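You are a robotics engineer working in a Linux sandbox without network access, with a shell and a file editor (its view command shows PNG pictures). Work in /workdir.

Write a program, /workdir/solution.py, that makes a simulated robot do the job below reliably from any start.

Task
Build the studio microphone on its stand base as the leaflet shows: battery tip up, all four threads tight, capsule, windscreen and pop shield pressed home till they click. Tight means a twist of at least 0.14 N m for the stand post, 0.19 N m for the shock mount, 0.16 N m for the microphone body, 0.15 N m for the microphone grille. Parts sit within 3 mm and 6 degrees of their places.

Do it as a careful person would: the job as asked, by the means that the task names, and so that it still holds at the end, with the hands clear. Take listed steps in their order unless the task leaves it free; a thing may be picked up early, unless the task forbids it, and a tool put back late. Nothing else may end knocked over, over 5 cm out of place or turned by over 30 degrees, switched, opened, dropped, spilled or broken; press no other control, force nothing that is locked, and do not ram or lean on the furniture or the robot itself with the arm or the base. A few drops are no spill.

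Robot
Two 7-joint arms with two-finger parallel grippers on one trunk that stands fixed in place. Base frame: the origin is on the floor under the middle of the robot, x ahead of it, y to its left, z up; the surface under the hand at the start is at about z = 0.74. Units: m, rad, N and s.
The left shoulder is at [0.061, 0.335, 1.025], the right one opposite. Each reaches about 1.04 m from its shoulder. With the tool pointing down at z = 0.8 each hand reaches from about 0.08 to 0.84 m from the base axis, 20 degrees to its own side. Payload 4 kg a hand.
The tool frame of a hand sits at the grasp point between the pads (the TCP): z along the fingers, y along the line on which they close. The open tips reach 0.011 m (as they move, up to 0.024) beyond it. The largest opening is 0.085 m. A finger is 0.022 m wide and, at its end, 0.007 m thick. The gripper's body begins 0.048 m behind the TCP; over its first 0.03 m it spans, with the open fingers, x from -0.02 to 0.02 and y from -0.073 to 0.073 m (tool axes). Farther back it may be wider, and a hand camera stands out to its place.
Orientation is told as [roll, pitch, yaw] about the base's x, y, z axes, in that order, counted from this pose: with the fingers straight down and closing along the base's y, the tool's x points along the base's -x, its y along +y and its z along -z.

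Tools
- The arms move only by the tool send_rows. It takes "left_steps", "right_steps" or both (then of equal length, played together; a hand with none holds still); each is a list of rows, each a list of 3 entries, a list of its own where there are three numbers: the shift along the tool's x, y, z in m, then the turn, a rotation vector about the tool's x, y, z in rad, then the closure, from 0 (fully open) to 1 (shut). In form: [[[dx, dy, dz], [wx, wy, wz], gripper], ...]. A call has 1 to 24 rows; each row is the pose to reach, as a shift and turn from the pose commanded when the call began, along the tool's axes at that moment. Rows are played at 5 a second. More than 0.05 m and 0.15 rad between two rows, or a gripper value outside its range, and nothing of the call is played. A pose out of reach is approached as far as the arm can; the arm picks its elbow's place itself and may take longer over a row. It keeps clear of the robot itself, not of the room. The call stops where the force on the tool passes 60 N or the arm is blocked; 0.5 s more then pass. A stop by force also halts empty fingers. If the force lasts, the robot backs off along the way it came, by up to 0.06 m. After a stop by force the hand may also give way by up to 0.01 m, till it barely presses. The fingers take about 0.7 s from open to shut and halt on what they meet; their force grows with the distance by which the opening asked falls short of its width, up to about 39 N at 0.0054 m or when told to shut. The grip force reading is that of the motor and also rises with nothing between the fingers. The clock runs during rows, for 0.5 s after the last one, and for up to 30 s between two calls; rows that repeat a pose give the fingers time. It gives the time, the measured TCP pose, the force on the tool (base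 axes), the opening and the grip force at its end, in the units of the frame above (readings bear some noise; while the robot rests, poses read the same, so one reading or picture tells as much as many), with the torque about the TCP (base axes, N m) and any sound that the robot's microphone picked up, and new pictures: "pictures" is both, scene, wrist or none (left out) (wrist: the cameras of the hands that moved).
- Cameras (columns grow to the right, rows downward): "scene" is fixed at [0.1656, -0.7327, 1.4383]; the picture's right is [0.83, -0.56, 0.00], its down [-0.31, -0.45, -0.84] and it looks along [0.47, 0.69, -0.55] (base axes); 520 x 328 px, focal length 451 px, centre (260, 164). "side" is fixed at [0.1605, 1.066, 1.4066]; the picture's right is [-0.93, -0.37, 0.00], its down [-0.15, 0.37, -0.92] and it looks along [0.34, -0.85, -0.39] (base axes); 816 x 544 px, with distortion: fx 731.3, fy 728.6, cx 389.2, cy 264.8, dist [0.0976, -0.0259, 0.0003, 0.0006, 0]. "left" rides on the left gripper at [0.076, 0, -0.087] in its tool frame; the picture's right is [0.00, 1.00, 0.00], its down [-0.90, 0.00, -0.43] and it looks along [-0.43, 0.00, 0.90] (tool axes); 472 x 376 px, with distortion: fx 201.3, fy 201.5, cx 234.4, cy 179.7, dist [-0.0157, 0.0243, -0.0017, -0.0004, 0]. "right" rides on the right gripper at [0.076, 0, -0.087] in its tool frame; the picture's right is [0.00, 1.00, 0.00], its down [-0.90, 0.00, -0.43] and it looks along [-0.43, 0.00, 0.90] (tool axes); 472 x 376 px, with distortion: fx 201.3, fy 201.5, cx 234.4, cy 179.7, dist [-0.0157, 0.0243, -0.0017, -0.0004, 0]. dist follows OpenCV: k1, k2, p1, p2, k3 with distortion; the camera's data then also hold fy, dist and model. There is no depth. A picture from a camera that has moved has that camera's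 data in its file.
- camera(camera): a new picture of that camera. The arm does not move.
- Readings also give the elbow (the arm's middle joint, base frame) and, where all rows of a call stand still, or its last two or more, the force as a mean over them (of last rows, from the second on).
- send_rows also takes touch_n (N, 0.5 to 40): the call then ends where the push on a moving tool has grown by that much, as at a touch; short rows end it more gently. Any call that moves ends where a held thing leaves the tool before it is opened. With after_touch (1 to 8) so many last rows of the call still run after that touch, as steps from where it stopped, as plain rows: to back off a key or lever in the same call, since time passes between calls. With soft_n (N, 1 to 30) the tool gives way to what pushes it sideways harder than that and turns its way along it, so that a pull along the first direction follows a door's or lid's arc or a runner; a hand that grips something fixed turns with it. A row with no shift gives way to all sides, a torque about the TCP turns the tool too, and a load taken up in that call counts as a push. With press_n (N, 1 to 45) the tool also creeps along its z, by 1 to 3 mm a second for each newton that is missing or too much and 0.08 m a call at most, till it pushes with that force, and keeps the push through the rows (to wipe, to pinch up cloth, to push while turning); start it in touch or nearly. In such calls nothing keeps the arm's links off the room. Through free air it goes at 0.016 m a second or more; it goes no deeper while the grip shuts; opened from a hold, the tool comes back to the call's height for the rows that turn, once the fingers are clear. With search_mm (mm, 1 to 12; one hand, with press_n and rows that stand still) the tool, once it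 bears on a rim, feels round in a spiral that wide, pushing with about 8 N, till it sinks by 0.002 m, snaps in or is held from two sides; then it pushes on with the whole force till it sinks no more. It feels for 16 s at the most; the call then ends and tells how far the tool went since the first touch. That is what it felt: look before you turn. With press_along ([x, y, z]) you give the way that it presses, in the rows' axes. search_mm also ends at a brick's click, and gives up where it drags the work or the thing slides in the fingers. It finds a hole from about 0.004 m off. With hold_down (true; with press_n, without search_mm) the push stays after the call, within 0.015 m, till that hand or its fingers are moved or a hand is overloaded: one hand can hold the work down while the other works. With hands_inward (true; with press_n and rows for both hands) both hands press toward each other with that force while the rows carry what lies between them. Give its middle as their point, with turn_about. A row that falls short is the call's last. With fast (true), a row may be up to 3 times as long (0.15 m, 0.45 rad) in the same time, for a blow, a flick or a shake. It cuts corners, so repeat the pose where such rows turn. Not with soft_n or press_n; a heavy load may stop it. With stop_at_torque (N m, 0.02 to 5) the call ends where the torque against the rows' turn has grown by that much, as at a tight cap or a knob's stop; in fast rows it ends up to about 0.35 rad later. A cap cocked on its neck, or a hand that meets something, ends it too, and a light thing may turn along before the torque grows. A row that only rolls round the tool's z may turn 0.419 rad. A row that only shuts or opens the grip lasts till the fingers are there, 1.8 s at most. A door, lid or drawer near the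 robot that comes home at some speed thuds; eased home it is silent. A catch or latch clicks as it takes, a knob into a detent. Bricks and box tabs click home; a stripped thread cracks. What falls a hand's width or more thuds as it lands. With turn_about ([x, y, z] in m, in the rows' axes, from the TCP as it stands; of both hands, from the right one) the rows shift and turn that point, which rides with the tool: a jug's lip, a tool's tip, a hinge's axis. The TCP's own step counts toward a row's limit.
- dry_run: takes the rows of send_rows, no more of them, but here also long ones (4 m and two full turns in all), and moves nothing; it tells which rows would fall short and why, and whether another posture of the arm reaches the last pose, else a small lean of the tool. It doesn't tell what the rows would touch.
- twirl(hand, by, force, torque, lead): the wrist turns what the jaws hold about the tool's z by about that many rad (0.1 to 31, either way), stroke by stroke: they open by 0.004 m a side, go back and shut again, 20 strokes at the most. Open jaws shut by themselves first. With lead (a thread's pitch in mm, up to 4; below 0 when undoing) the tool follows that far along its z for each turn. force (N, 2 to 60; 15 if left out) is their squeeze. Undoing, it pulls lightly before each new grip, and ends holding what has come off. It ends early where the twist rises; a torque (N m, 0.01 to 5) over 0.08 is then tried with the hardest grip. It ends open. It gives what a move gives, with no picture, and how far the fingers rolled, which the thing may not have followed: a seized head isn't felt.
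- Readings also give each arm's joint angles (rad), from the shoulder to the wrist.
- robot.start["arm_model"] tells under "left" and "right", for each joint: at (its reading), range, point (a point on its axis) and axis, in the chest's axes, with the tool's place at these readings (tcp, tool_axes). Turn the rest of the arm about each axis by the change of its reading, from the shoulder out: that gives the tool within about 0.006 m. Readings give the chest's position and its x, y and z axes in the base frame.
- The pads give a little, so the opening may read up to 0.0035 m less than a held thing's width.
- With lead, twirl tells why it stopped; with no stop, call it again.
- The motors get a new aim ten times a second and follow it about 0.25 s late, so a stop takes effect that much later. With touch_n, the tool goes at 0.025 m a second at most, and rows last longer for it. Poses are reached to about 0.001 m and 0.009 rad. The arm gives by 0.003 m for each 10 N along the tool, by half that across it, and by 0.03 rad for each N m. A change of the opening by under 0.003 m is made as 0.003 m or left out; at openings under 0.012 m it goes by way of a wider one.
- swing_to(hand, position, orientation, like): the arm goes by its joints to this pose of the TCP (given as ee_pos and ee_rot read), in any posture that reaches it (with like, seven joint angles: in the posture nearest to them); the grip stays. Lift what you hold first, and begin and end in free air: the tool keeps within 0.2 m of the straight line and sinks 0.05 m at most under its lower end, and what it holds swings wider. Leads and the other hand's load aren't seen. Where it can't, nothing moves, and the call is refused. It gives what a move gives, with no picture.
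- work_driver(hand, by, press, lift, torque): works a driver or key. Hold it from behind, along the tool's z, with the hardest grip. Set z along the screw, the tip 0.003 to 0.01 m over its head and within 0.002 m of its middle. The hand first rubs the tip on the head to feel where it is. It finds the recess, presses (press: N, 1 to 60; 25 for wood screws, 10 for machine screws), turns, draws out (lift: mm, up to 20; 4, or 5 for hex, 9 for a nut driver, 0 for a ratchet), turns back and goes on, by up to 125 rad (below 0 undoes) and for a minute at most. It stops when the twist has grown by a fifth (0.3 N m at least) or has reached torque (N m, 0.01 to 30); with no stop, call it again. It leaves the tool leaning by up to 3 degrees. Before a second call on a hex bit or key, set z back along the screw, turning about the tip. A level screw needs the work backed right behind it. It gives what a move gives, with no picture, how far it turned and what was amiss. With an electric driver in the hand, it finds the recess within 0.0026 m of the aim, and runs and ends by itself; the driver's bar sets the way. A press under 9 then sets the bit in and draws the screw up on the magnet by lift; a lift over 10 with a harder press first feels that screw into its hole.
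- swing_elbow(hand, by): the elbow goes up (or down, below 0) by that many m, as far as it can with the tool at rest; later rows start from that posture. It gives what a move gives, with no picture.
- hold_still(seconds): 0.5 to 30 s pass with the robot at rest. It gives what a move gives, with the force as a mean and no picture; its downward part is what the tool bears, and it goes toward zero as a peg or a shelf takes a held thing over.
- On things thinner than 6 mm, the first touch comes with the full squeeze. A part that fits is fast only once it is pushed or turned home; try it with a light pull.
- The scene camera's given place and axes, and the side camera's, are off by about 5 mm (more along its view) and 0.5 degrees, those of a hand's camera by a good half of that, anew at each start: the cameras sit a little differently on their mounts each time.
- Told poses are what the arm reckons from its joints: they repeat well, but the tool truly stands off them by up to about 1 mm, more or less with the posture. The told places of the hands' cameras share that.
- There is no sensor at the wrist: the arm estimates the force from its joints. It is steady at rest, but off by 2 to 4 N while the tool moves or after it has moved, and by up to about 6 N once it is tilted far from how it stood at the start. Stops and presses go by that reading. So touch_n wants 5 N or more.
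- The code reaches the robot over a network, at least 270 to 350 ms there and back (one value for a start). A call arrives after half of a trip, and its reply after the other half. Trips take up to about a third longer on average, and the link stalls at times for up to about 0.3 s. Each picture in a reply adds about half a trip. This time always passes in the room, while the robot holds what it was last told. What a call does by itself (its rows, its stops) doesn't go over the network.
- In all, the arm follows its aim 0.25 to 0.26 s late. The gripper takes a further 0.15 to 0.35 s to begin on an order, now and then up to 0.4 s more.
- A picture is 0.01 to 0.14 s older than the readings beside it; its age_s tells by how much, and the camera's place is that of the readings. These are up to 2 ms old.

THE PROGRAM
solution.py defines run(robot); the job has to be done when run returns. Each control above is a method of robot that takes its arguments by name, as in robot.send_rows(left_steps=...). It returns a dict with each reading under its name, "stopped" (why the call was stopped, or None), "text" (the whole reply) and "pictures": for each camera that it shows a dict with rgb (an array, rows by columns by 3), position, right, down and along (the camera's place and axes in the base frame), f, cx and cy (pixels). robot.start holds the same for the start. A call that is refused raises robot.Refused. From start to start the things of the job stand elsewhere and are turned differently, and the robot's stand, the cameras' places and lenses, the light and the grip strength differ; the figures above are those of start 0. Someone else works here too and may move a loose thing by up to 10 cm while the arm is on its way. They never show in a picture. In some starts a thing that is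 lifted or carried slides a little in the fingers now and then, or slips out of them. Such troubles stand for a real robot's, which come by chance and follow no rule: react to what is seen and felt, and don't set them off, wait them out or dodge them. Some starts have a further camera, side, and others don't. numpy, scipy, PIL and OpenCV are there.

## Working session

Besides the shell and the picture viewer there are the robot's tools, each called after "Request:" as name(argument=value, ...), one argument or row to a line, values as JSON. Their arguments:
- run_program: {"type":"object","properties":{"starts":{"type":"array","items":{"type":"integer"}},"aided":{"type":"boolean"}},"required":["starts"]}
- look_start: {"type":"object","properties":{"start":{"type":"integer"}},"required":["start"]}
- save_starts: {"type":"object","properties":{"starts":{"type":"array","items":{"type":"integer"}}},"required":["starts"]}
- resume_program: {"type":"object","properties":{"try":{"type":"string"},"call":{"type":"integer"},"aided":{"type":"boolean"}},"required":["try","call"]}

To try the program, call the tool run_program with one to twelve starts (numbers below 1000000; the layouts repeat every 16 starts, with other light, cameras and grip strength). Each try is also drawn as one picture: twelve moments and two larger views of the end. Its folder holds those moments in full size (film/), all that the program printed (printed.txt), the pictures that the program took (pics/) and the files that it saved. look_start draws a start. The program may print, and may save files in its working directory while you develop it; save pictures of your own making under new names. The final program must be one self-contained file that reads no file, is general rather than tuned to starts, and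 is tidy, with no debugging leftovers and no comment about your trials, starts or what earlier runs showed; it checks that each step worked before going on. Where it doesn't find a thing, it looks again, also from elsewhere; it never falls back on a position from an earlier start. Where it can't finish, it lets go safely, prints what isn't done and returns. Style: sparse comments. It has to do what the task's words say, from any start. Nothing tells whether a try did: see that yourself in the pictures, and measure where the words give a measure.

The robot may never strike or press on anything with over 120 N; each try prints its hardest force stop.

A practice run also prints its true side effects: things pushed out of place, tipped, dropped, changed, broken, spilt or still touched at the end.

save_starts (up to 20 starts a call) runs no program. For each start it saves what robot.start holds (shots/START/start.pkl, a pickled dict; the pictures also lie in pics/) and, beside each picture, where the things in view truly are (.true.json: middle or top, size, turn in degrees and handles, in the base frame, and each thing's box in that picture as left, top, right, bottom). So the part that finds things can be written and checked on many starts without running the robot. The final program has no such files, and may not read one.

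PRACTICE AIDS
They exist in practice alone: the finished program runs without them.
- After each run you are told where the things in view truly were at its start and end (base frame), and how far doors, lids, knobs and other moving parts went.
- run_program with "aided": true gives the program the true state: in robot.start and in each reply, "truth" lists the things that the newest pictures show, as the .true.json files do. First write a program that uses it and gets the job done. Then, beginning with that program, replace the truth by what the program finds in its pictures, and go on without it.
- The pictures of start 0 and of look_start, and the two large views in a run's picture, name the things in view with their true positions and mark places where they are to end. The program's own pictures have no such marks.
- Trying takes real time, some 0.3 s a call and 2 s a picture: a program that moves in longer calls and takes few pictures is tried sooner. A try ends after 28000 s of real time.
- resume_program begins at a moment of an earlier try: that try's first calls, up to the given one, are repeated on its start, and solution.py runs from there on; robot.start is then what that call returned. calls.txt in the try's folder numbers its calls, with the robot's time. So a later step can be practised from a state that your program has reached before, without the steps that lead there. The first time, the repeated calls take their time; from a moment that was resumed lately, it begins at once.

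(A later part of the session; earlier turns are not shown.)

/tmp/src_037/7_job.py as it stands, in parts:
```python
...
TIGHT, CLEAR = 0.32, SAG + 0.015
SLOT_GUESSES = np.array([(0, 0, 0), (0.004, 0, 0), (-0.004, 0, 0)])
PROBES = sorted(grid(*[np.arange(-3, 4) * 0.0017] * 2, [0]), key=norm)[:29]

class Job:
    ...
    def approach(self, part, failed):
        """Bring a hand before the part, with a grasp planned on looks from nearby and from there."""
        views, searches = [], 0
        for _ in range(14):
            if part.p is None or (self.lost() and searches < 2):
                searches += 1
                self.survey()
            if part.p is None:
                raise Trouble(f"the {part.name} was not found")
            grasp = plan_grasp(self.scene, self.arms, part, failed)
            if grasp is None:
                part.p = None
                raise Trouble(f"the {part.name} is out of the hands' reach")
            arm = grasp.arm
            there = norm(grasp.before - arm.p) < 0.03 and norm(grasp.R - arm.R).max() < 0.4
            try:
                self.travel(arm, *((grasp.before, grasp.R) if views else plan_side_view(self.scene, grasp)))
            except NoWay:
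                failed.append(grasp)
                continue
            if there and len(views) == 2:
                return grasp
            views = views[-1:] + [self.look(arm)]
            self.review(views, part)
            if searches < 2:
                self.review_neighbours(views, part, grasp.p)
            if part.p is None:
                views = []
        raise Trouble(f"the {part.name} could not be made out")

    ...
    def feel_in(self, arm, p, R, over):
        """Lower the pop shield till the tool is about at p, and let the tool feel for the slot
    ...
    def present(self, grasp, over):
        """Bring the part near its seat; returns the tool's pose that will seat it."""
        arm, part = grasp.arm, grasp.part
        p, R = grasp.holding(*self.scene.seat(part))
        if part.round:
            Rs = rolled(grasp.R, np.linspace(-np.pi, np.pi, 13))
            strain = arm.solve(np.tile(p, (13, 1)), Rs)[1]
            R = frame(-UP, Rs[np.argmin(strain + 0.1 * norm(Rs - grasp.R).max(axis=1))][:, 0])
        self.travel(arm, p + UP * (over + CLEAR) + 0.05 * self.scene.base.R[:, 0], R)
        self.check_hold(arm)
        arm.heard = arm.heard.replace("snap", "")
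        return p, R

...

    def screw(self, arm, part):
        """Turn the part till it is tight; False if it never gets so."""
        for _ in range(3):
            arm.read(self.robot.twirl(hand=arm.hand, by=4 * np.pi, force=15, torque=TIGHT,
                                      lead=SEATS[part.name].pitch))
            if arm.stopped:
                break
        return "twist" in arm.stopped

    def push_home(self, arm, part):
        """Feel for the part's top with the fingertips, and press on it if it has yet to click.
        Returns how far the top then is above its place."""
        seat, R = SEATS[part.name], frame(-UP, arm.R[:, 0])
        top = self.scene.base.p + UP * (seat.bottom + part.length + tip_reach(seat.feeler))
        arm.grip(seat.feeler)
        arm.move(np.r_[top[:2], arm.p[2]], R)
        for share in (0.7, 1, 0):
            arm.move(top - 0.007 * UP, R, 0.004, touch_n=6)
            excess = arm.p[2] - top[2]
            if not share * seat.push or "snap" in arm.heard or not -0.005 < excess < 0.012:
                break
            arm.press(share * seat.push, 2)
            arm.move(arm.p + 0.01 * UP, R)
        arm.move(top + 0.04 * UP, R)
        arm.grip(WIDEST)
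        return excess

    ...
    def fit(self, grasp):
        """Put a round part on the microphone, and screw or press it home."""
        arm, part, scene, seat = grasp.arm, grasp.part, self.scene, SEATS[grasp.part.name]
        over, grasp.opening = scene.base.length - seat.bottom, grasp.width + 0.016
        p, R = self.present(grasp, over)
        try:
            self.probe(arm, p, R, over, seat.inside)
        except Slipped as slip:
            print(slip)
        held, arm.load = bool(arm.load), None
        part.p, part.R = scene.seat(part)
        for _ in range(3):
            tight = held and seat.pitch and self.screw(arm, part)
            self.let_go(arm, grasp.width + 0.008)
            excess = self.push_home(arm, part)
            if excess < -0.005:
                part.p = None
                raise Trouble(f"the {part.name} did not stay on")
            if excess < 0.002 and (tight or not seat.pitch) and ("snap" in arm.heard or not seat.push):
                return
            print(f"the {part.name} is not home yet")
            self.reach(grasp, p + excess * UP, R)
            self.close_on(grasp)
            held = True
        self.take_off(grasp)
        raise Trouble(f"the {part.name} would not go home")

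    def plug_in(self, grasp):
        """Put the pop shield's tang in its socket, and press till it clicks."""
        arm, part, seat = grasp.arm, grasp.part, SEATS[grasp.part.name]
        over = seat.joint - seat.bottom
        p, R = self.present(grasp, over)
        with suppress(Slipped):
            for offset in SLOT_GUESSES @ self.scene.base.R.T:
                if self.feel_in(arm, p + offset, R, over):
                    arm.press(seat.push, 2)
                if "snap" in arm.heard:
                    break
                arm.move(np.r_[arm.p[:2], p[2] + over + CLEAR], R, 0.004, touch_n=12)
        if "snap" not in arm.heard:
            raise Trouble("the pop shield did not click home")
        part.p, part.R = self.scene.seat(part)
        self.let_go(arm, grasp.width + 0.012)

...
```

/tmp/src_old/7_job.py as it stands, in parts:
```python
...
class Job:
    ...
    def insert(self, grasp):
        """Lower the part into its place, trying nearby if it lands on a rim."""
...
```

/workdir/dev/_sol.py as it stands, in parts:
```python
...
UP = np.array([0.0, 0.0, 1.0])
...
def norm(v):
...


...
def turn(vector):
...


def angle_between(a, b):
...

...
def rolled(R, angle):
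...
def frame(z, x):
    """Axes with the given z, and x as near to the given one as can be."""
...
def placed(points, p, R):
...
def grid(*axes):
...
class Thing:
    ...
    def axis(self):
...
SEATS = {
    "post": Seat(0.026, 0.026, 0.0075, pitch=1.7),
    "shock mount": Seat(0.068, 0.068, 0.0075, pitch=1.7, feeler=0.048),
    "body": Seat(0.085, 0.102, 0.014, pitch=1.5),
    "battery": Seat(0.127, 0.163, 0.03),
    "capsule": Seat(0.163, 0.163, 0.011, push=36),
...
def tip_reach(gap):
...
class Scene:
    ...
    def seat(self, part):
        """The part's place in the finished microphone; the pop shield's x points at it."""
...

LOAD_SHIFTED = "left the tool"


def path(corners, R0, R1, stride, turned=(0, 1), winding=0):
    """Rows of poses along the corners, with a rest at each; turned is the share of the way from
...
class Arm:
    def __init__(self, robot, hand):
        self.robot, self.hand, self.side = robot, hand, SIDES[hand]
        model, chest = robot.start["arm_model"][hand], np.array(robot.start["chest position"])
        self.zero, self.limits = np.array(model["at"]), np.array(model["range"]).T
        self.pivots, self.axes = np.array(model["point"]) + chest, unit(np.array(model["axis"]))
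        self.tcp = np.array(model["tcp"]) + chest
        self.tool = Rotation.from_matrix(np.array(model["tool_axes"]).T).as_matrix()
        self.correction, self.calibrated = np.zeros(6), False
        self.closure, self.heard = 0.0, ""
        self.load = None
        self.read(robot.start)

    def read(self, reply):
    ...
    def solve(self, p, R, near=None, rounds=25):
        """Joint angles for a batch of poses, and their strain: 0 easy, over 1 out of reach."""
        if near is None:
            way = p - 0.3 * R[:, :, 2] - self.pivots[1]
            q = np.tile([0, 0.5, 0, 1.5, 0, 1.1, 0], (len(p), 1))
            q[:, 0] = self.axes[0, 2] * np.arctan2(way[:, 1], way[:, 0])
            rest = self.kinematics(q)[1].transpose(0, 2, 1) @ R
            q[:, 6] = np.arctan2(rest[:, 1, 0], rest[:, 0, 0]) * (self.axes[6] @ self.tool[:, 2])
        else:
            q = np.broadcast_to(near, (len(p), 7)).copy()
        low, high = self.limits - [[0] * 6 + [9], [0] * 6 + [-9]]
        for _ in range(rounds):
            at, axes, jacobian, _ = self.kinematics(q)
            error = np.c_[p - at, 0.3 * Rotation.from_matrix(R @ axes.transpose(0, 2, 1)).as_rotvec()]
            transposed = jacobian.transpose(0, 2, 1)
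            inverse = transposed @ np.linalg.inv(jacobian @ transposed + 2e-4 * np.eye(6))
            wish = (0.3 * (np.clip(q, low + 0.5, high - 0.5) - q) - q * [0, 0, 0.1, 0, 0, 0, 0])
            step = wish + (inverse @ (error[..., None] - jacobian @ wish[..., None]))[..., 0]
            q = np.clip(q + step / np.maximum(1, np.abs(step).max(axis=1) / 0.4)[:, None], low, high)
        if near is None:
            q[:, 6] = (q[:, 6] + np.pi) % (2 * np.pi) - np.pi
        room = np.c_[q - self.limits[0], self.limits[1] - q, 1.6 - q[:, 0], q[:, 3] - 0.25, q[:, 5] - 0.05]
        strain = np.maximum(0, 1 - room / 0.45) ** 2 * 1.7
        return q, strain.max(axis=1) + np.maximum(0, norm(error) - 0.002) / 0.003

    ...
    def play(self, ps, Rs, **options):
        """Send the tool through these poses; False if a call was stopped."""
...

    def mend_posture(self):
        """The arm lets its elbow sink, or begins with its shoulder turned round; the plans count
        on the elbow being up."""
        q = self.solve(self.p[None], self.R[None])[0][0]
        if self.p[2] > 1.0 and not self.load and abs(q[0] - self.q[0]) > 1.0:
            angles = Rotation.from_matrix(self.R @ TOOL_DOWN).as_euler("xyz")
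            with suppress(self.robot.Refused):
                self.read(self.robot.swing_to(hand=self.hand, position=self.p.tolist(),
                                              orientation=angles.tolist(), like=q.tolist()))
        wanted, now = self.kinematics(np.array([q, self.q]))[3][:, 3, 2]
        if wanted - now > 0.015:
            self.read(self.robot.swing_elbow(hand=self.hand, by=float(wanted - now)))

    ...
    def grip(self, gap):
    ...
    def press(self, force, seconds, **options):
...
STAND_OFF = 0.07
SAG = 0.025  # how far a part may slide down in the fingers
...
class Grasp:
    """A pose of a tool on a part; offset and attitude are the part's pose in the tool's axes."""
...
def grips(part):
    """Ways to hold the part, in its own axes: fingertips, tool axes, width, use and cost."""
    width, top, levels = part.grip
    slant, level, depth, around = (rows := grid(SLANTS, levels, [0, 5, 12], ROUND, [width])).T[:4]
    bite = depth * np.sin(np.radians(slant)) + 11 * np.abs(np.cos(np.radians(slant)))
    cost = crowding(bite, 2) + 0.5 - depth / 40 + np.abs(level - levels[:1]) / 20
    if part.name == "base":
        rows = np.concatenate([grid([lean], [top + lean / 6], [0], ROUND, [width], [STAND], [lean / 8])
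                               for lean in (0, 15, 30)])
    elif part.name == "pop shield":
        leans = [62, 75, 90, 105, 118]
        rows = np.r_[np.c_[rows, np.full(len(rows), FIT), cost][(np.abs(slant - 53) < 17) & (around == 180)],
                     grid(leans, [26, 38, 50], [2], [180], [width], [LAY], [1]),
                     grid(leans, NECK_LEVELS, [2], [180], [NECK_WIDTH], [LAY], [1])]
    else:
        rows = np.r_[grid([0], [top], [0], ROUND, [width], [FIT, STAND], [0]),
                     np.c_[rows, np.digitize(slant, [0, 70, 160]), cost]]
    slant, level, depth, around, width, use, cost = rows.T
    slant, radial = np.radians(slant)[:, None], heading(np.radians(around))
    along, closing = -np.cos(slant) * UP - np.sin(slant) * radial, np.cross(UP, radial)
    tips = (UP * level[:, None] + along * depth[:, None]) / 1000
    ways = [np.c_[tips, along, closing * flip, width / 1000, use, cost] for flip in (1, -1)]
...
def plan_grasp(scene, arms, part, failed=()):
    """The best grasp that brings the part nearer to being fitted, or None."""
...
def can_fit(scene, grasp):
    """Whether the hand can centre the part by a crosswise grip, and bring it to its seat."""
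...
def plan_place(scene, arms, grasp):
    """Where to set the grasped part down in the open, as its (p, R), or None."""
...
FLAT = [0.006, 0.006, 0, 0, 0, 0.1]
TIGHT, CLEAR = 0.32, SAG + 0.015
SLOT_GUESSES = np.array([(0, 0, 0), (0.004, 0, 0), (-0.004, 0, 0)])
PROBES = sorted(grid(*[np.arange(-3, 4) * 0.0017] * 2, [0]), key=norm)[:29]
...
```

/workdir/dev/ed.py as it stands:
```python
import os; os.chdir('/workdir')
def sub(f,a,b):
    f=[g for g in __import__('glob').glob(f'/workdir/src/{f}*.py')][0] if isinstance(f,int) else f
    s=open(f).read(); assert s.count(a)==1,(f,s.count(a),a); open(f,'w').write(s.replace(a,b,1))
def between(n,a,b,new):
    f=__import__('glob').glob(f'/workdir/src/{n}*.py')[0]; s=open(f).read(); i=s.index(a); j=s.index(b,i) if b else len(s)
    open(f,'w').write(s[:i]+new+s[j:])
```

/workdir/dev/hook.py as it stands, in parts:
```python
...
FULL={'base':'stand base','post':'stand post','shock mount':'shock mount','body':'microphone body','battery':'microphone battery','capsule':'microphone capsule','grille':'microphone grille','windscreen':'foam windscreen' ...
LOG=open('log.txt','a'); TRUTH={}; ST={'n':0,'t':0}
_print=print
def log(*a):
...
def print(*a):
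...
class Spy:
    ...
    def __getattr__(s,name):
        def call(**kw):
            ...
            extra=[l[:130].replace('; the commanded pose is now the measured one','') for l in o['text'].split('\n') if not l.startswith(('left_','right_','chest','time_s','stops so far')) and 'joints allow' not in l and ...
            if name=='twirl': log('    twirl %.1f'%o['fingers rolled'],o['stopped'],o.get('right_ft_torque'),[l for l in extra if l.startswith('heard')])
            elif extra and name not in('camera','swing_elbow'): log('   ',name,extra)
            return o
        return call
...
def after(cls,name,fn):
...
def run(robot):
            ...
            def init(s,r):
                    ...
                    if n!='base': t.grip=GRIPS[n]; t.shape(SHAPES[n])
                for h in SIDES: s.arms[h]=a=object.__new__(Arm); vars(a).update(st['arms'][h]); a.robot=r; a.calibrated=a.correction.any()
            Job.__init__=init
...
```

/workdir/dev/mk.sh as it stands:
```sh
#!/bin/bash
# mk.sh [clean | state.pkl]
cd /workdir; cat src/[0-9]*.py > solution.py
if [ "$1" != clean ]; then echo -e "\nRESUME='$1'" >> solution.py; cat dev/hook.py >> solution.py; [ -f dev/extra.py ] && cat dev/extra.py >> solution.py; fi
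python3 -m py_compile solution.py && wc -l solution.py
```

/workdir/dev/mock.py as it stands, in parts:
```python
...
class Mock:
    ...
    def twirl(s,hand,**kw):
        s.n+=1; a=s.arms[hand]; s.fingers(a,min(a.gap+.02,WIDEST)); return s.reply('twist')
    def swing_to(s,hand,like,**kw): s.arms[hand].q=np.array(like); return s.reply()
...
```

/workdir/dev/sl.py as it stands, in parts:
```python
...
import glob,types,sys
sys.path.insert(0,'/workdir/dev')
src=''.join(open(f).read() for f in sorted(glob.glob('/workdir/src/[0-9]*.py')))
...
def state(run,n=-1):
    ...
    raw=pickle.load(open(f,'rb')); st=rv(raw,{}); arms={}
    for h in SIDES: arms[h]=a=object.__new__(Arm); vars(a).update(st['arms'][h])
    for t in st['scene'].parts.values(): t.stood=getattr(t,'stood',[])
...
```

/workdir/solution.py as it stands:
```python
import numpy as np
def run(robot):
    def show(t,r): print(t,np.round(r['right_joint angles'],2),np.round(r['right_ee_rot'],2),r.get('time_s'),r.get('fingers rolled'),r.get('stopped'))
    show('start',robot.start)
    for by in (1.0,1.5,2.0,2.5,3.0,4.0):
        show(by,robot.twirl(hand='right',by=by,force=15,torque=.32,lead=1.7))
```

```bash
cd /workdir && export OMP_NUM_THREADS=1 OPENBLAS_NUM_THREADS=1 && cat > /tmp/e.py <<'E'
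import sys; sys.path.insert(0,'/workdir/dev')
from ed import *
sub(6,"leans = [62, 75, 90, 105, 118]","leans = [38, 50, 62, 75, 90, 105, 118]")
# own strokes
sub(5,'''        q = self.solve(self.p[None], self.R[None])[0][0]
        if self.p[2] > 1.0''','''        q = self.solve(self.p[None], self.R[None])[0][0]
        if abs(q[6] - self.q[6]) > np.pi and abs(q[0] - self.q[0]) < 1.5:
            self.roll_wrist(np.sign(self.q[6]) * HALF_STROKE)
        if self.p[2] > 1.0''')
sub(5,'''    def mend_posture(self):
        """The arm lets its elbow sink, or begins with its shoulder turned round; the plans count
        on the elbow being up."""''','''    def roll_wrist(self, to):
        """Roll the tool in place till the last joint is at about that angle."""
        roll = (to - self.q[6]) * (self.axes[6] @ self.tool[:, 2])
        rolls = np.linspace(0, roll, 2 + int(abs(roll) / 0.125))[1:]
        self.play(np.tile(self.p, (len(rolls), 1)), rolled(self.R, rolls))

    def mend_posture(self):
        """The arm lets its elbow sink, winds its wrist up, or begins with its shoulder turned
        round; the plans count on the plain posture with the elbow up."""''')
sub(5,'''LOAD_SHIFTED = "left the tool"
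''','''LOAD_SHIFTED = "left the tool"
HALF_STROKE = 1.4
''')
E
python3 /tmp/e.py; python3 dev/t13.py | grep -E "start(100|116|108|112|120) "; grep -h posture runs/03[167]*/log.txt | head -20; python3 - <<'E'
import sys; sys.path.insert(0,'/workdir/dev')
from sl import *
np.set_printoptions(precision=2,suppress=True,linewidth=200)
for d in sorted(glob.glob('/workdir/runs/03[67]*')):
    sc,arms=state(d.split('/')[-1],0); o=''
    for a in arms.values():
        q=a.solve(a.p[None],a.R[None])[0][0]
        if abs(q[6]-a.q[6])>1 or abs(q[0]-a.q[0])>.7: o+=' %s %s model %s sgn %.0f'%(a.hand,a.q,q,a.axes[6]@a.tool[:,2])
    if o: print(d[-12:],o)
E
```

```text
start100         --   |rF55 0.2 44|rF62 0.8 29|rL62 0.9 48|rF55 0.1 44|rF62 0.2 31|rL62 0.9 48|rF55 0.1 44
start108     rF62 0.2 31|rF45 0.0 30|rF55 0.0 44|rF55 0.1 44|rF45 0.0 30|rF45 0.1 30|rF55 0.1 44|rF45 0.1 30
start112     rF62 0.1 31|rF45 0.0 30|rF55 0.0 39|rF55 0.1 44|rF45 0.0 30|rF45 0.0 30|rF55 0.1 44|rF45 0.0 30
start116     rF68 1.0 40|rF55 0.1 39|rF62 0.4 29|rF62 0.8 29|rF55 0.1 39|rF55 0.1 44|rF62 0.9 29|rF55 0.1 39
start120     rF38 0.0 16|rF38 0.5 16|rF38 0.0 16|rF38 0.0 16|rF38 0.3 16|rF38 0.3 16|rF38 0.0 16|rF38 0.2 16
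 34   90     posture right [ 1.077  0.571  0.541  2.121 -0.518  0.579 -2.339] model [ 0.68   0.529 -0.003  2.105  0.017  0.505 -2.874]
 34   92     posture right [ 1.26   0.642  0.641  2.014 -0.602  0.679 -1.89 ] model [ 0.811  0.575 -0.001  1.998  0.007  0.569 -2.479]
 41  125     posture right [ 0.869  0.719  0.606  1.82  -0.567  0.782 -2.414] model [ 0.471  0.659 -0.002  1.802 -0.005  0.68  -2.917]
 94  264     posture right [ 0.286  0.66   0.585  1.88  -1.204  0.737 -1.977] model [-0.264  0.624 -0.226  1.857 -0.528  0.388 -2.516]
 96  268     posture right [ 0.278  0.663  0.583  1.873 -1.197  0.749 -1.965] model [-0.267  0.626 -0.221  1.85  -0.537  0.404 -2.486]
207  734     posture right [ 0.375  0.848  0.499  1.452 -1.018  0.675 -1.967] model [ 0.036  0.817 -0.109  1.433 -0.282  0.464 -2.475]
 36   98     posture right [ 0.419  0.637 -0.572  2.021  0.567  0.648  0.52 ] model [ 0.818  0.552 -0.002  2.037  0.004  0.558  1.064]
 36  100     posture right [ 1.248  0.665  0.663  1.972 -0.595  0.716 -2.   ] model [ 0.793  0.592  0.003  1.955  0.019  0.602 -2.585]
399 1305     posture right [ 1.403  1.487  1.103  1.243 -0.017  1.164 -1.864] model [ 1.006  1.232  0.156  1.22   0.9    1.436 -2.451]
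036_start100  left [-1.1   0.25 -1.58  1.54  0.25  1.61  2.67] model [ 0.18  0.   -0.    1.56 -0.    1.58  2.96] sgn 1
036_start101  left [ 1.07  0.33  1.52  1.49 -0.33  1.63 -2.71] model [-0.02  0.13 -0.    1.46  0.    1.55 -3.12] sgn 1
036_start103  right [ 0.63  0.48  1.24  1.48 -0.45  1.5  -2.54] model [-0.15  0.3  -0.    1.45 -0.    1.39 -2.99] sgn -1
036_start105  right [ 1.07  0.37  1.62  1.45 -0.38  1.7  -2.64] model [-0.03  0.12 -0.    1.42  0.    1.6  -3.11] sgn -1
036_start108  left [-0.76  0.31 -1.09  1.45  0.27  1.54  2.83] model [ 0.02  0.16 -0.    1.48  0.    1.51  3.11] sgn 1
036_start111  left [-0.55  0.34 -1.24  1.47  0.32  1.55  2.46] model [ 0.33  0.14 -0.    1.5  -0.    1.5   2.81] sgn 1
037_start113  right [-0.4   0.22 -0.93  1.31  0.18  1.69  2.64] model [0.32 0.13 0.   1.34 0.   1.68 2.82] sgn -1
037_start115  right [-0.6   0.27 -1.2   1.41  0.25  1.63  2.57] model [ 0.3   0.11 -0.    1.43  0.    1.6   2.84] sgn -1
037_start117  left [ 2.19 -0.5   1.32  1.54  0.48  1.72  2.31] model [ 0.24  0.05 -0.    1.51 -0.    1.58  2.9 ] sgn 1
037_start119  right [-0.87  0.48 -1.44  1.47  0.48  1.6   2.6 ] model [ 0.03  0.16 -0.    1.5   0.    1.48  3.11] sgn -1
037_start120  right [-0.46  0.19 -0.94  1.41  0.16  1.62  2.67] model [ 0.3   0.1  -0.    1.43  0.    1.61  2.84] sgn -1
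037_start121  right [-0.51  0.19 -0.99  1.41  0.16  1.63  2.68] model [ 0.29  0.09 -0.    1.43 -0.    1.61  2.85] sgn -1
```

```bash
cd /workdir && export OMP_NUM_THREADS=1 OPENBLAS_NUM_THREADS=1 && cat > /tmp/e.py <<'E'
import sys; sys.path.insert(0,'/workdir/dev')
from ed import *
sub(5,'''        q = self.solve(self.p[None], self.R[None])[0][0]
        if abs(q[6] - self.q[6]) > np.pi and abs(q[0] - self.q[0]) < 1.5:
            self.roll_wrist(np.sign(self.q[6]) * HALF_STROKE)
''','''        if abs(self.solve(self.p[None], self.R[None])[0][0, 6] - self.q[6]) > 4:
            self.roll_wrist(np.sign(self.q[6]) * HALF_STROKE)
        q = self.solve(self.p[None], self.R[None])[0][0]
''')
E
python3 /tmp/e.py; cat > /tmp/a.py <<'E'
import sys,os; sys.path.insert(0,'/workdir/dev')
from sl import *
np.set_printoptions(precision=2,suppress=True,linewidth=200)
d='/workdir/runs/036_start100'
n=[int(l.split()[0]) for l in open(d+'/log.txt') if '== step pop' in l]
sc,arms=state('036_start100',n[0]); part=sh=sc.parts['pop shield']; rng=np.random.default_rng(0); hp,hR=sc.holder.p,sc.holder.R
sc.holder.p=hp+rng.uniform(-1,1,3)*[.012,.012,0]; sc.holder.R=hR@turn(UP*rng.uniform(-.07,.07)); sc.base.R=turn(UP*np.radians(rng.uniform(-68,-40)))
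sh.p,sh.R=sc.holder.p,sc.holder.R@turn(np.array([0,rng.uniform(-.07,.05),0])); print(sh.p,sh.R[:,0],hR[:,0])
tips,R,width,use,cost=grips(part); R,tips=part.R@R,placed(tips,part.p,part.R); p=tips-R[:,:,2]*tip_reach(width)[:,None]
lean=angle_between(R[:,:,2],-UP)
for i in np.flatnonzero((lean<1.22)):
    if abs(tips[i,2]-part.p[2]-.037)<.003 and R[i,2,0]<0:
        o='%s a%.0f'%('FSLX'[use[i]],np.degrees(angle_between(-R[i,:,2],part.axis)))
        for a in arms.values():
            q,s=a.solve(p[i:i+1],R[i:i+1]); s2=a.solve(p[i:i+1]-STAND_OFF*R[i,:,2],R[i:i+1],q,6)[1]
            g=Grasp(a,part,p[i],R[i],width[i],width[i]+.014,use[i])
            o+=' | %s %s %.2f %.2f %s'%(a.hand,q[0],s[0],s2[0],can_fit(sc,g) if not use[i] else bool(plan_place(sc,arms,g)))
        print(o)
E
python3 /tmp/a.py
```

```text
[0.65 0.3  0.75] [ 0.99 -0.12 -0.04] [ 1.   -0.06  0.  ]
F a38 | left [-0.06  0.7  -0.11  2.03 -0.01 -0.21 -3.01] 4.18 3.19 False | right [1.01 1.57 0.17 0.03 0.4  1.41 1.98] 35.15 15.40 True
F a38 | left [-0.06  0.7  -0.11  2.02 -0.01 -0.19 -3.01] 4.03 3.07 False | right [1.01 1.58 0.17 0.03 0.39 1.41 1.99] 37.33 17.97 True
F a38 | left [-0.06  0.71 -0.11  2.01 -0.01 -0.2  -3.01] 4.10 3.18 False | right [1.   1.59 0.18 0.03 0.39 1.41 1.99] 39.59 19.43 True
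F a45 | left [-0.08  0.74 -0.12  2.14  0.04 -0.47 -3.03] 7.94 7.09 False | right [1.06 1.56 0.15 0.03 0.55 1.31 1.87] 11.79 2.66 True
F a45 | left [-0.08  0.75 -0.12  2.13  0.04 -0.47 -3.04] 7.97 7.18 False | right [1.06 1.57 0.16 0.03 0.55 1.31 1.88] 14.24 2.82 True
F a45 | left [-0.07  0.75 -0.12  2.11  0.04 -0.46 -3.04] 7.73 6.97 False | right [1.05 1.58 0.16 0.03 0.54 1.31 1.89] 17.91 3.28 True
F a55 | left [-0.09  0.84 -0.12  2.26  0.07 -0.87 -3.04] 15.83 16.61 False | right [1.12 1.56 0.16 0.12 0.76 1.23 1.7 ] 2.83 0.64 True
F a55 | left [-0.09  0.85 -0.11  2.25  0.07 -0.87 -3.04] 15.74 16.59 False | right [1.11 1.58 0.16 0.09 0.75 1.23 1.71] 3.23 0.70 True
F a55 | left [-0.08  0.85 -0.11  2.23  0.07 -0.85 -3.04] 15.24 16.03 False | right [1.1  1.59 0.16 0.07 0.75 1.23 1.72] 3.84 0.81 True
F a62 | left [-0.1   0.96 -0.12  2.32  0.1  -1.16 -3.02] 23.02 26.48 False | right [1.16 1.56 0.18 0.23 0.9  1.18 1.54] 1.87 0.35 True
F a62 | left [-0.1   0.96 -0.12  2.3   0.1  -1.15 -3.02] 22.79 26.24 False | right [1.15 1.58 0.18 0.19 0.89 1.18 1.56] 2.15 0.39 False
F a62 | left [-0.1   0.95 -0.11  2.28  0.1  -1.12 -3.02] 22.05 25.27 False | right [1.14 1.59 0.19 0.15 0.88 1.19 1.59] 2.50 0.45 True
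F a68 | left [-0.12  1.07 -0.12  2.34  0.12 -1.39 -2.99] 29.93 40.70 False | right [1.19 1.6  0.21 0.25 1.   1.18 1.44] 1.69 0.30 False
F a68 | left [-0.11  1.07 -0.12  2.32  0.12 -1.38 -3.  ] 29.55 37.40 False | right [1.18 1.61 0.21 0.22 0.99 1.18 1.46] 1.94 0.34 False
F a68 | left [-0.11  1.05 -0.12  2.31  0.12 -1.35 -3.  ] 28.60 34.65 False | right [1.16 1.62 0.21 0.19 0.99 1.19 1.48] 2.22 0.38 False
L a38 | left [-0.06  0.7  -0.11  2.03 -0.01 -0.21 -3.01] 4.20 3.23 True | right [1.01 1.58 0.17 0.03 0.4  1.41 1.98] 35.80 15.82 True
L a50 | left [-0.08  0.79 -0.12  2.2   0.06 -0.67 -3.04] 11.50 11.22 True | right [1.09 1.57 0.15 0.03 0.66 1.27 1.8 ] 4.85 1.23 True
L a62 | left [-0.1   0.96 -0.12  2.31  0.1  -1.15 -3.02] 22.93 26.38 True | right [1.16 1.57 0.18 0.21 0.89 1.18 1.55] 1.98 0.37 True
```

```bash
cd /workdir && export OMP_NUM_THREADS=1 OPENBLAS_NUM_THREADS=1 && cat > /tmp/e.py <<'E'
import sys; sys.path.insert(0,'/workdir/dev')
from ed import *
sub(7,'''SLOT_GUESSES = np.array([(0, 0, 0), (0.004, 0, 0), (-0.004, 0, 0)])
''','''TANG_SWING = 0.0018  # toward the hand, as the leaning pop shield is drawn from its holder
''')
sub(7,'''        over = seat.joint - seat.bottom
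        p, R = self.present(grasp, over)
        with suppress(Slipped):
            for offset in SLOT_GUESSES @ self.scene.base.R.T:
                if self.feel_in(arm, p + offset, R, over):
                    arm.press(seat.push, 2)
                if "snap" in arm.heard:
                    break
''','''        over, outward = seat.joint - seat.bottom, self.scene.base.R[:, 0]
        p, R = self.present(grasp, over)
        aim = p = p - TANG_SWING * outward
        with suppress(Slipped):
            for _ in range(3):
                if self.feel_in(arm, aim, R, over):
                    arm.press(seat.push, 2)
                if "snap" in arm.heard:
                    break
                aim = p - 0.004 * np.sign((arm.p - p) @ outward) * outward
''')
between(7,'    def screw(self','    def push_home','''    def screw(self, grasp):
        """Turn the part, stroke by stroke, till it is tight; False if it never gets so."""
        arm = grasp.arm
        for _ in range(13):
            arm.read(self.robot.twirl(hand=arm.hand, by=max(float(arm.q[6]), 0) + HALF_STROKE, force=15,
                                      torque=TIGHT, lead=SEATS[grasp.part.name].pitch))
            if arm.stopped:
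                break
            arm.grip(grasp.width + 0.008)
            arm.roll_wrist(HALF_STROKE)
        return "twist" in arm.stopped

''')
sub(7,"self.screw(arm, part)","self.screw(grasp)")
sub(7,'''            strain = arm.solve(np.tile(p, (13, 1)), Rs)[1]
            R = frame(-UP, Rs[np.argmin(strain + 0.1 * norm(Rs - grasp.R).max(axis=1))][:, 0])
''','''            q, strain = arm.solve(np.tile(p, (13, 1)), Rs)
            strain += SEATS[part.name].pitch * np.maximum(-q[:, 6], 0)
            R = frame(-UP, Rs[np.argmin(strain + 0.1 * norm(Rs - grasp.R).max(axis=1))][:, 0])
''')
# last resort: wrist bent the other way
sub(5,"q[:, 5] - 0.05]","q[:, 5] - self.least_bend]")
sub(5,'''        self.load = None
        self.read(robot.start)''','''        self.load, self.least_bend = None, PLAIN_BEND
        self.read(robot.start)''')
sub(5,'''HALF_STROKE = 1.4
''','''HALF_STROKE = 1.4
PLAIN_BEND, BACK_BEND = 0.05, -2.0  # the wrist is only bent backward where nothing else will do
''')
sub(7,'''            grasp = plan_grasp(self.scene, self.arms, part, failed)
            if grasp is None:
                part.p = None
''','''            for least_bend in (PLAIN_BEND, BACK_BEND):
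                for arm in self.arms.values():
                    arm.least_bend = least_bend
                if grasp := plan_grasp(self.scene, self.arms, part, failed):
                    break
            else:
                part.p = None
''')
sub('dev/hook.py',"a.robot=r;","a.robot=r; a.least_bend=PLAIN_BEND;")
sub('dev/sl.py',"vars(a).update(st['arms'][h])","a.least_bend=PLAIN_BEND; vars(a).update(st['arms'][h])")
sub('dev/hook.py',"if name=='twirl': log('    twirl %.1f'%o['fingers rolled'],","if name=='twirl':\n                ST['tw']=ST.get('tw',0)+o['fingers rolled']\n                if o['stopped'] or VERBOSE: log('    twirl %.1f sum %.1f'%(o['fingers rolled'],ST.pop('tw')),np.array(o['right_joint angles']),")
sub('dev/hook.py',"LOG=open(","VERBOSE=False; LOG=open(")
E
python3 /tmp/e.py; grep -n "twirl" dev/hook.py dev/mock.py | cut -c1-250; sed -n '/def approach/,/def close_on/p' src/7_job.py
```

```text
dev/hook.py:24:            if name=='twirl':
dev/hook.py:26:                if o['stopped'] or VERBOSE: log('    twirl %.1f sum %.1f'%(o['fingers rolled'],ST.pop('tw')),np.array(o['right_joint angles']),o['stopped'],o.get('right_ft_torque'),[l for l in extra if l.startswith('heard')])
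dev/mock.py:98:    def twirl(s,hand,**kw):
    def approach(self, part, failed):
        """Bring a hand before the part, with a grasp planned on looks from nearby and from there."""
        views, searches = [], 0
        for _ in range(14):
            if part.p is None or (self.lost() and searches < 2):
                searches += 1
                self.survey()
            if part.p is None:
                raise Trouble(f"the {part.name} was not found")
            for least_bend in (PLAIN_BEND, BACK_BEND):
                for arm in self.arms.values():
                    arm.least_bend = least_bend
                if grasp := plan_grasp(self.scene, self.arms, part, failed):
                    break
            else:
                part.p = None
                raise Trouble(f"the {part.name} is out of the hands' reach")
            arm = grasp.arm
            there = norm(grasp.before - arm.p) < 0.03 and norm(grasp.R - arm.R).max() < 0.4
            try:
                self.travel(arm, *((grasp.before, grasp.R) if views else plan_side_view(self.scene, grasp)))
            except NoWay:
                failed.append(grasp)
                continue
            if there and len(views) == 2:
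                return grasp
            views = views[-1:] + [self.look(arm)]
            self.review(views, part)
            if searches < 2:
                self.review_neighbours(views, part, grasp.p)
            if part.p is None:
                views = []
        raise Trouble(f"the {part.name} could not be made out")

    def close_on(self, grasp):
```

```bash
cd /workdir; echo "VERBOSE=True" > dev/extra.py; dev/mk.sh /workdir/runs/037_start113/state193.pkl; rm dev/extra.py
```

```text
1818 solution.py
```

Request:
resume_program(
  try="037_start113",
  call=193,
)

```text
start 113: the program ran to its end; ended at 1811 s after 382 calls; force stops 0; side effects: none; picture: runs/039_start113/film.png
truly, at the start (base frame, m): stand base middle [0.439, -0.067, 0.766], turned 90.0 degrees; microphone battery middle [0.634, -0.224, 0.777], turned -107.0 degrees; stand post middle [0.487, -0.21, 0.763], turned -105.0 degrees; shock mount middle [0.656, 0.231, 0.769], turned -46.0 degrees; microphone body middle [0.644, 0.14, 0.774], turned 38.0 degrees; microphone capsule middle [0.59, -0.054, 0.765], turned -100.0 degrees; microphone grille middle [0.611, -0.134, 0.774], turned 131.0 degrees; foam windscreen middle [0.532, -0.301, 0.779], turned -5.0 degrees; pop shield middle [0.576, 0.184, 0.861], turned -91.0 degrees
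truly, at the end (base frame, m): stand base middle [0.344, -0.045, 0.758], turned 43.0 degrees; microphone battery middle [0.345, -0.045, 0.892], turned -103.0 degrees; stand post middle [0.344, -0.045, 0.792], turned 129.0 degrees; shock mount middle [0.344, -0.045, 0.825], turned -58.0 degrees; microphone body middle [0.344, -0.045, 0.864], turned 138.0 degrees; microphone capsule middle [0.344, -0.045, 0.92], turned 175.0 degrees; microphone grille middle [0.344, -0.045, 0.923], turned 27.0 degrees; foam windscreen middle [0.344, -0.045, 0.934], turned 31.0 degrees; pop shield middle [0.381, -0.084, 0.865], turned 42.0 degrees; patch bay middle [0.536, 0.695, 0.766], turned -90.0 degrees; yellow plug middle [0.489, 0.521, 0.747], turned -90.0 degrees; mailer left lid wing middle [0.559, -0.664, 0.741], turned to 0.0 degrees (shut 90.0, open 0.0); album middle [0.498, -0.505, 0.748], turned -95.0 degrees; mailer left back ear middle [0.46, -0.65, 0.741], turned to 0.0 degrees (shut 90.0, open 0.0); green plug middle [0.662, 0.603, 0.747], turned 0.0 degrees; yellow plug middle [0.489, 0.481, 0.747], turned -90.0 degrees
truly, parts that move: mailer left inner wall turns from 90 (shut) to 0 (open) degrees: 0 at the start, 0 to 0 on the way, 0 at the end; mailer left back ear turns from 90 (shut) to 0 (open) degrees: 0 at the start, 0 to 0 on the way, 0 at the end; mailer left wall top turns from 90 (shut) to 0 (open) degrees: 0 at the start, 0 to 0 on the way, 0 at the end; mailer left lid wing turns from 90 (shut) to 0 (open) degrees: 0 at the start, 0 to 0 on the way, 0 at the end
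```

```bash
cd /workdir && grep -vE "review|there|tower|hold at" runs/039_start113/log.txt | cut -c1-190; grep -n "twirl" -A2 runs/039_start113/calls.txt | sed -n 7,24p
```

```text
193    0 == step body
209  748 pick body l S a68 lean 26 m12 w44
221  776     touch at +9.2 F [ 0.7 -0.1  0.7]
224  781 set body (503.7 156.4 752.0)
233  837 pick body r S a15 lean 15 m12 w44
243  857     touch at +8.9 F [-1.5 -0.4  0.3]
246  862 set body (498.6 -3.5 752.0)
252  895 pick body r F a0 lean 0 m12 w44
259  907     gap 43.5 F [-3.1  0.6  5.7]
275  947     touch at +8.3 F [-2.1 -1.1  0.7]
276  957     twirl 3.6 sum 3.6 [ 0.934  0.412  0.204  1.888 -0.108  0.853 -1.07 ] None [-0.14, -0.53, -0.12] []
279  972     twirl 2.4 sum 2.4 [ 0.857  0.412  0.098  1.885 -0.044  0.848 -1.112] None [-0.24, -0.27, -0.16] []
282  988     twirl 2.4 sum 2.4 [ 0.833  0.412  0.065  1.887 -0.033  0.846 -1.056] None [-0.18, -0.31, -0.21] []
285 1003     twirl 2.4 sum 2.4 [ 0.819  0.414  0.051  1.887 -0.028  0.843 -1.042] None [-0.11, -0.3, -0.12] []
288 1018     twirl 2.4 sum 2.4 [ 0.812  0.415  0.04   1.888 -0.024  0.841 -1.038] None [-0.01, -0.52, -0.06] []
291 1033     twirl 2.4 sum 2.4 [ 0.813  0.419  0.037  1.881 -0.014  0.85  -1.049] None [-0.16, -0.34, -0.08] []
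294 1048     twirl 2.4 sum 2.4 [ 0.803  0.415  0.028  1.89  -0.016  0.836 -1.037] None [-0.14, -0.39, -0.2] []
297 1068     twirl 0.5 sum 0.5 [ 0.394  0.48  -0.545  1.876  0.323  0.874  0.845] the twist at the wrist rose to the torque asked for [-0.08, -0.35, -0.21] []
303 1079     touch at +6.8 F [-2.1  0.   4. ]
305 1082 felt (-0.2)
305 1082 == step battery
316 1125 pick battery r F a0 lean 0 m12 w14
335 1166     touch at +12.0 F [-1.9  0.   3.8]
341 1178     touch at +7.3 F [-2.  -0.6  3. ]
343 1182 felt (0.3)
343 1182 == step capsule
354 1215 pick capsule r L a105 lean 15 m12 w26
363 1233     touch at +8.9 F [-1.  -0.9  3.4]
366 1237 set capsule (512.6 -36.0 765.2)
371 1251 pick capsule r S a68 lean 22 m12 w26
382 1276     touch at +10.3 F [-4.5 -1.1  0. ]
385 1281 set capsule (498.6 -3.5 752.0)
393 1312 pick capsule r F a0 lean 0 m12 w26
413 1351     touch at +4.8 F [-2.6 -0.5  2.4]
419 1362     touch at +8.0 F [-1.5 -0.3  4.1]
420 1365     send_rows ['heard: snap']
420 1365     press 25.2 (346.0 -44.7 961.4) [-4.6 -3.4 23.5]
422 1368     touch at +7.1 F [-2.6  0.5  2.9]
424 1371 felt (0.1)
424 1371 == step grille
435 1403 pick grille r S a68 lean 22 m12 w43
446 1428     touch at +8.5 F [-5.1 -1.6  0.8]
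449 1432 set grille (556.0 -85.4 752.0)
454 1451 pick grille r F a0 lean 0 m12 w43
475 1504     touch at +6.8 F [-3.4  1.   4.3]
476 1513     twirl 3.5 sum 3.5 [ 0.81   0.342  0.047  1.817 -0.021  0.983 -1.119] None [-0.13, -0.57, -0.19] []
479 1529     twirl 2.5 sum 2.5 [ 0.805  0.34   0.026  1.82  -0.016  0.983 -1.159] None [0.06, -0.51, -0.18] []
482 1545     twirl 2.5 sum 2.5 [ 0.761  0.351 -0.021  1.805  0.007  0.993 -1.138] None [-0.22, -0.34, -0.23] []
485 1560     twirl 2.5 sum 2.5 [ 0.761  0.344 -0.03   1.815  0.009  0.983 -1.15 ] None [-0.06, -0.46, -0.18] []
488 1576     twirl 2.5 sum 2.5 [ 0.754  0.349 -0.033  1.808  0.012  0.991 -1.133] None [-0.01, -0.4, -0.18] []
491 1591     twirl 2.5 sum 2.5 [ 0.752  0.351 -0.037  1.81   0.014  0.988 -1.136] None [-0.21, -0.51, -0.07] []
494 1606     twirl 2.5 sum 2.5 [ 0.747  0.346 -0.04   1.817  0.012  0.979 -1.134] None [-0.22, -0.35, -0.2] []
497 1626     twirl 0.0 sum 0.0 [ 0.354  0.407 -0.585  1.805  0.262  1.005  0.984] the twist at the wrist rose to the torque asked for [-0.09, -0.4, -0.23] []
503 1637     touch at +6.9 F [-1.6  0.4  2.7]
505 1640 felt (-0.1)
505 1640 == step windscreen
517 1672 pick windscreen r F a0 lean 0 m12 w57
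521 1680     gap 49.0 F [-1.7  0.5  2.4]
524 1687     gap 47.6 F [-0.5 -0.4  4. ]
533 1711     touch at +4.0 F [-3.  -0.1  5.2]
539 1721     send_rows ['heard: snap']
539 1721     touch at +8.0 F [-1.2  0.   2.4]
541 1725 felt (1.0)
541 1725 == step pop shield
551 1749 pick pop shield r F a38 lean 41 m12 w18
568 1788     touch at +21.3 F [0.4 0.2 6.2]
569 1794     send_rows ['the right tool went since the first touch: [0.0014, 0.003, -0.016]', 'stopped in row 2 (right hand): it sank and bears again, or is held from two sides']
569 1794     press 9 (390.8 -94.3 815.0) [-0.5 -1.6  6.4]
569 1794 feel_in True (-1.0 2.9 1.1)
570 1797     send_rows ['heard: snap']
570 1797     press 30 (390.2 -94.6 813.0) [-3.  -4.7 30.8]
575 1811 end real 595 cpu 135
185:185 675.2 s twirl
186-186 676.6 s send_rows
187-187 678.4 s send_rows
--
276:276 957.0 s twirl
277-277 958.4 s send_rows
278-278 963.2 s send_rows
279:279 972.4 s twirl
280-280 973.8 s send_rows
281-281 978.8 s send_rows
282:282 987.8 s twirl
283-283 989.2 s send_rows
284-284 994.0 s send_rows
285:285 1003.0 s twirl
286-286 1004.4 s send_rows
287-287 1009.2 s send_rows
288:288 1018.0 s twirl
289-289 1019.4 s send_rows
```

```bash
cd /workdir && cat > /tmp/e.py <<'E'
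import sys; sys.path.insert(0,'/workdir/dev')
from ed import *
between(7,'    def screw(self','    def push_home','''    def screw(self, grasp):
        """Turn the part, stroke by stroke; True once it is tight. A rise of the twist before the
        thread has run out only counts if it comes again."""
        arm, turned, rises = grasp.arm, 0, 0
        for _ in range(13):
            reply = self.robot.twirl(hand=arm.hand, by=max(float(arm.q[6]), 0) + HALF_STROKE, force=15,
                                     torque=TIGHT, lead=SEATS[grasp.part.name].pitch)
            arm.read(reply)
            turned += reply["fingers rolled"]
            rises = rises + 1 if "twist" in arm.stopped else 0
            if rises >= (1 if turned > THREAD_TURN else 2):
                return True
            if arm.stopped and not rises:
                break
            arm.grip(grasp.width + 0.008)
            arm.roll_wrist(HALF_STROKE)
        return False

''')
sub(7,'''TIGHT, CLEAR = 0.32, SAG + 0.015
''','''CLEAR = SAG + 0.015
TIGHT, THREAD_TURN = 0.32, 17.5
''')
sub('dev/mock.py',"return s.reply('twist')","return dict(s.reply('twist'),**{'fingers rolled':18})")
E
python3 /tmp/e.py; n=$(grep "== step pop" runs/037_start116/log.txt | head -1 | awk '{print $1}'); echo $n
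cat > dev/extra.py <<'E'
_pg=plan_grasp
def plan_grasp(scene,arms,part,failed=()):
    if part.name=='pop shield' and part.axis[2]>.9:
        old=arms['right'].solve; arms['right'].solve=lambda p,R,*a,**k:(lambda q,s:(q,s+9*((p[:,1]>.25)&(p[:,2]<.9))))(*old(p,R,*a,**k))
        try: return _pg(scene,arms,part,failed)
        finally: del arms['right'].solve
    return _pg(scene,arms,part,failed)
after(Job,'drive',lambda s,r,a,p,R:a.hand=='left' and log('   q',a.q,a.solve(a.p[None],a.R[None]),a.least_bend))
E
dev/mk.sh /workdir/runs/037_start116/state$n.pkl; mv dev/extra.py dev/extra_left.py
cat > /tmp/a.py <<E
import sys; sys.path.insert(0,'/workdir/dev')
from sl import *
np.set_printoptions(precision=2,suppress=True,linewidth=200)
sc,arms=state('037_start116',$n); part=sc.parts['pop shield']
for a in arms.values(): a.least_bend=BACK_BEND
old=arms['right'].solve; arms['right'].solve=lambda p,R,*a,**k:(lambda q,s:(q,s+9*((p[:,1]>.25)&(p[:,2]<.9))))(*old(p,R,*a,**k))
g=plan_grasp(sc,arms,part); print(g and (g.arm.hand,g.use,g.width,g.R,g.arm.solve(g.p[None],g.R[None]),plan_place(sc,arms,g)))
E
OMP_NUM_THREADS=1 python3 /tmp/a.py
```

```text
480
1832 solution.py
('left', np.int64(2), np.float64(0.006), array([[ 0.77, -0.1 ,  0.63],
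       [-0.07, -1.  , -0.07],
       [ 0.63,  0.  , -0.78]]), (array([[-0.05,  0.5 , -0.11,  2.07, -0.03, -0.11,  0.1 ]]), array([0.])), (array([ 0.64, -0.02,  0.77]), array([[-0.  , -0.87, -0.5 ],
       [-0.  , -0.5 ,  0.87],
       [-1.  ,  0.  ,  0.  ]])))
```

```bash
cd /workdir && python3 - <<'E'
import sys; sys.path.insert(0,'/workdir/dev')
from ed import *
sub(6,"grid(leans, NECK_LEVELS,","grid(leans[2:], NECK_LEVELS,")
E
OMP_NUM_THREADS=1 python3 /tmp/a.py; cp dev/extra_left.py dev/extra.py; dev/mk.sh /workdir/runs/037_start116/state480.pkl; rm dev/extra.py
```

```text
None
1832 solution.py
```

Request:
resume_program(
  try="037_start116",
  call=480,
)

```text
start 116: the program ran to its end; ended at 1978 s after 128 calls; force stops 0; side effects: none; picture: runs/040_start116/film.png
truly, at the start (base frame, m): stand base middle [0.507, 0.076, 0.768], turned 67.0 degrees; microphone battery middle [0.665, 0.13, 0.777], turned -170.0 degrees; stand post middle [0.692, 0.286, 0.763], turned -63.0 degrees; shock mount middle [0.535, 0.274, 0.769], turned 18.0 degrees; microphone body middle [0.662, 0.058, 0.774], turned -100.0 degrees; microphone capsule middle [0.543, -0.181, 0.765], turned -61.0 degrees; microphone grille middle [0.689, -0.14, 0.774], turned 110.0 degrees; foam windscreen middle [0.664, -0.025, 0.779], turned -136.0 degrees; pop shield middle [0.642, 0.299, 0.861], turned -93.0 degrees
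truly, at the end (base frame, m): stand base middle [0.374, -0.035, 0.758], turned 36.0 degrees; microphone battery middle [0.374, -0.035, 0.892], turned -166.0 degrees; stand post middle [0.374, -0.035, 0.792], turned 138.0 degrees; shock mount middle [0.374, -0.035, 0.825], turned 18.0 degrees; microphone body middle [0.374, -0.035, 0.864], turned 128.0 degrees; microphone capsule middle [0.374, -0.035, 0.92], turned -164.0 degrees; microphone grille middle [0.374, -0.035, 0.923], turned -80.0 degrees; foam windscreen middle [0.374, -0.035, 0.934], turned -133.0 degrees; pop shield middle [0.639, 0.299, 0.861], turned -93.0 degrees; yellow plug middle [0.539, 0.581, 0.747], turned -90.0 degrees; yellow plug middle [0.539, 0.621, 0.747], turned -90.0 degrees; blue plug middle [0.554, 0.537, 0.747], turned -90.0 degrees; mailer left back ear middle [0.51, -0.55, 0.741], turned to 0.0 degrees (shut 90.0, open 0.0); blue plug middle [0.554, 0.497, 0.747], turned -90.0 degrees; mailer left lid wing middle [0.609, -0.564, 0.741], turned to 0.0 degrees (shut 90.0, open 0.0); mailer back wall middle [0.511, -0.685, 0.741], turned to -0.0 degrees (shut 90.0, open 0.0)
truly, parts that move: mailer left back ear turns from 90 (shut) to 0 (open) degrees: 0 at the start, 0 to 0 on the way, 0 at the end; mailer left lid wing turns from 90 (shut) to 0 (open) degrees: 0 at the start, 0 to 0 on the way, 0 at the end; mailer back wall turns from 90 (shut) to 0 (open) degrees: -0 at the start, -0 to -0 on the way, -0 at the end; mailer lid turns from 90 (shut) to 0 (open) degrees: -0 at the start, -0 to -0 on the way, -0 at the end; mailer left outer wall turns from 90 (shut) to 0 (open) degrees: 0 at the start, 0 to 0 on the way, 0 at the end; mailer left wall top turns from 90 (shut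) to 0 (open) degrees: 0 at the start, 0 to 0 on the way, 0 at the end; mailer left inner wall turns from 90 (shut) to 0 (open) degrees: 0 at the start, 0 to 0 on the way, 0 at the end; mailer tuck flap turns from 90 (shut) to 0 (open) degrees: -0 at the start, -0 to -0 on the way, -0 at the end
the pop shield is out of the hands' reach
the pop shield is out of the hands' reach
the pop shield is out of the hands' reach
the pop shield is out of the hands' reach
the pop shield is out of the hands' reach
the pop shield is out of the hands' reach
Not fitted: pop shield
```

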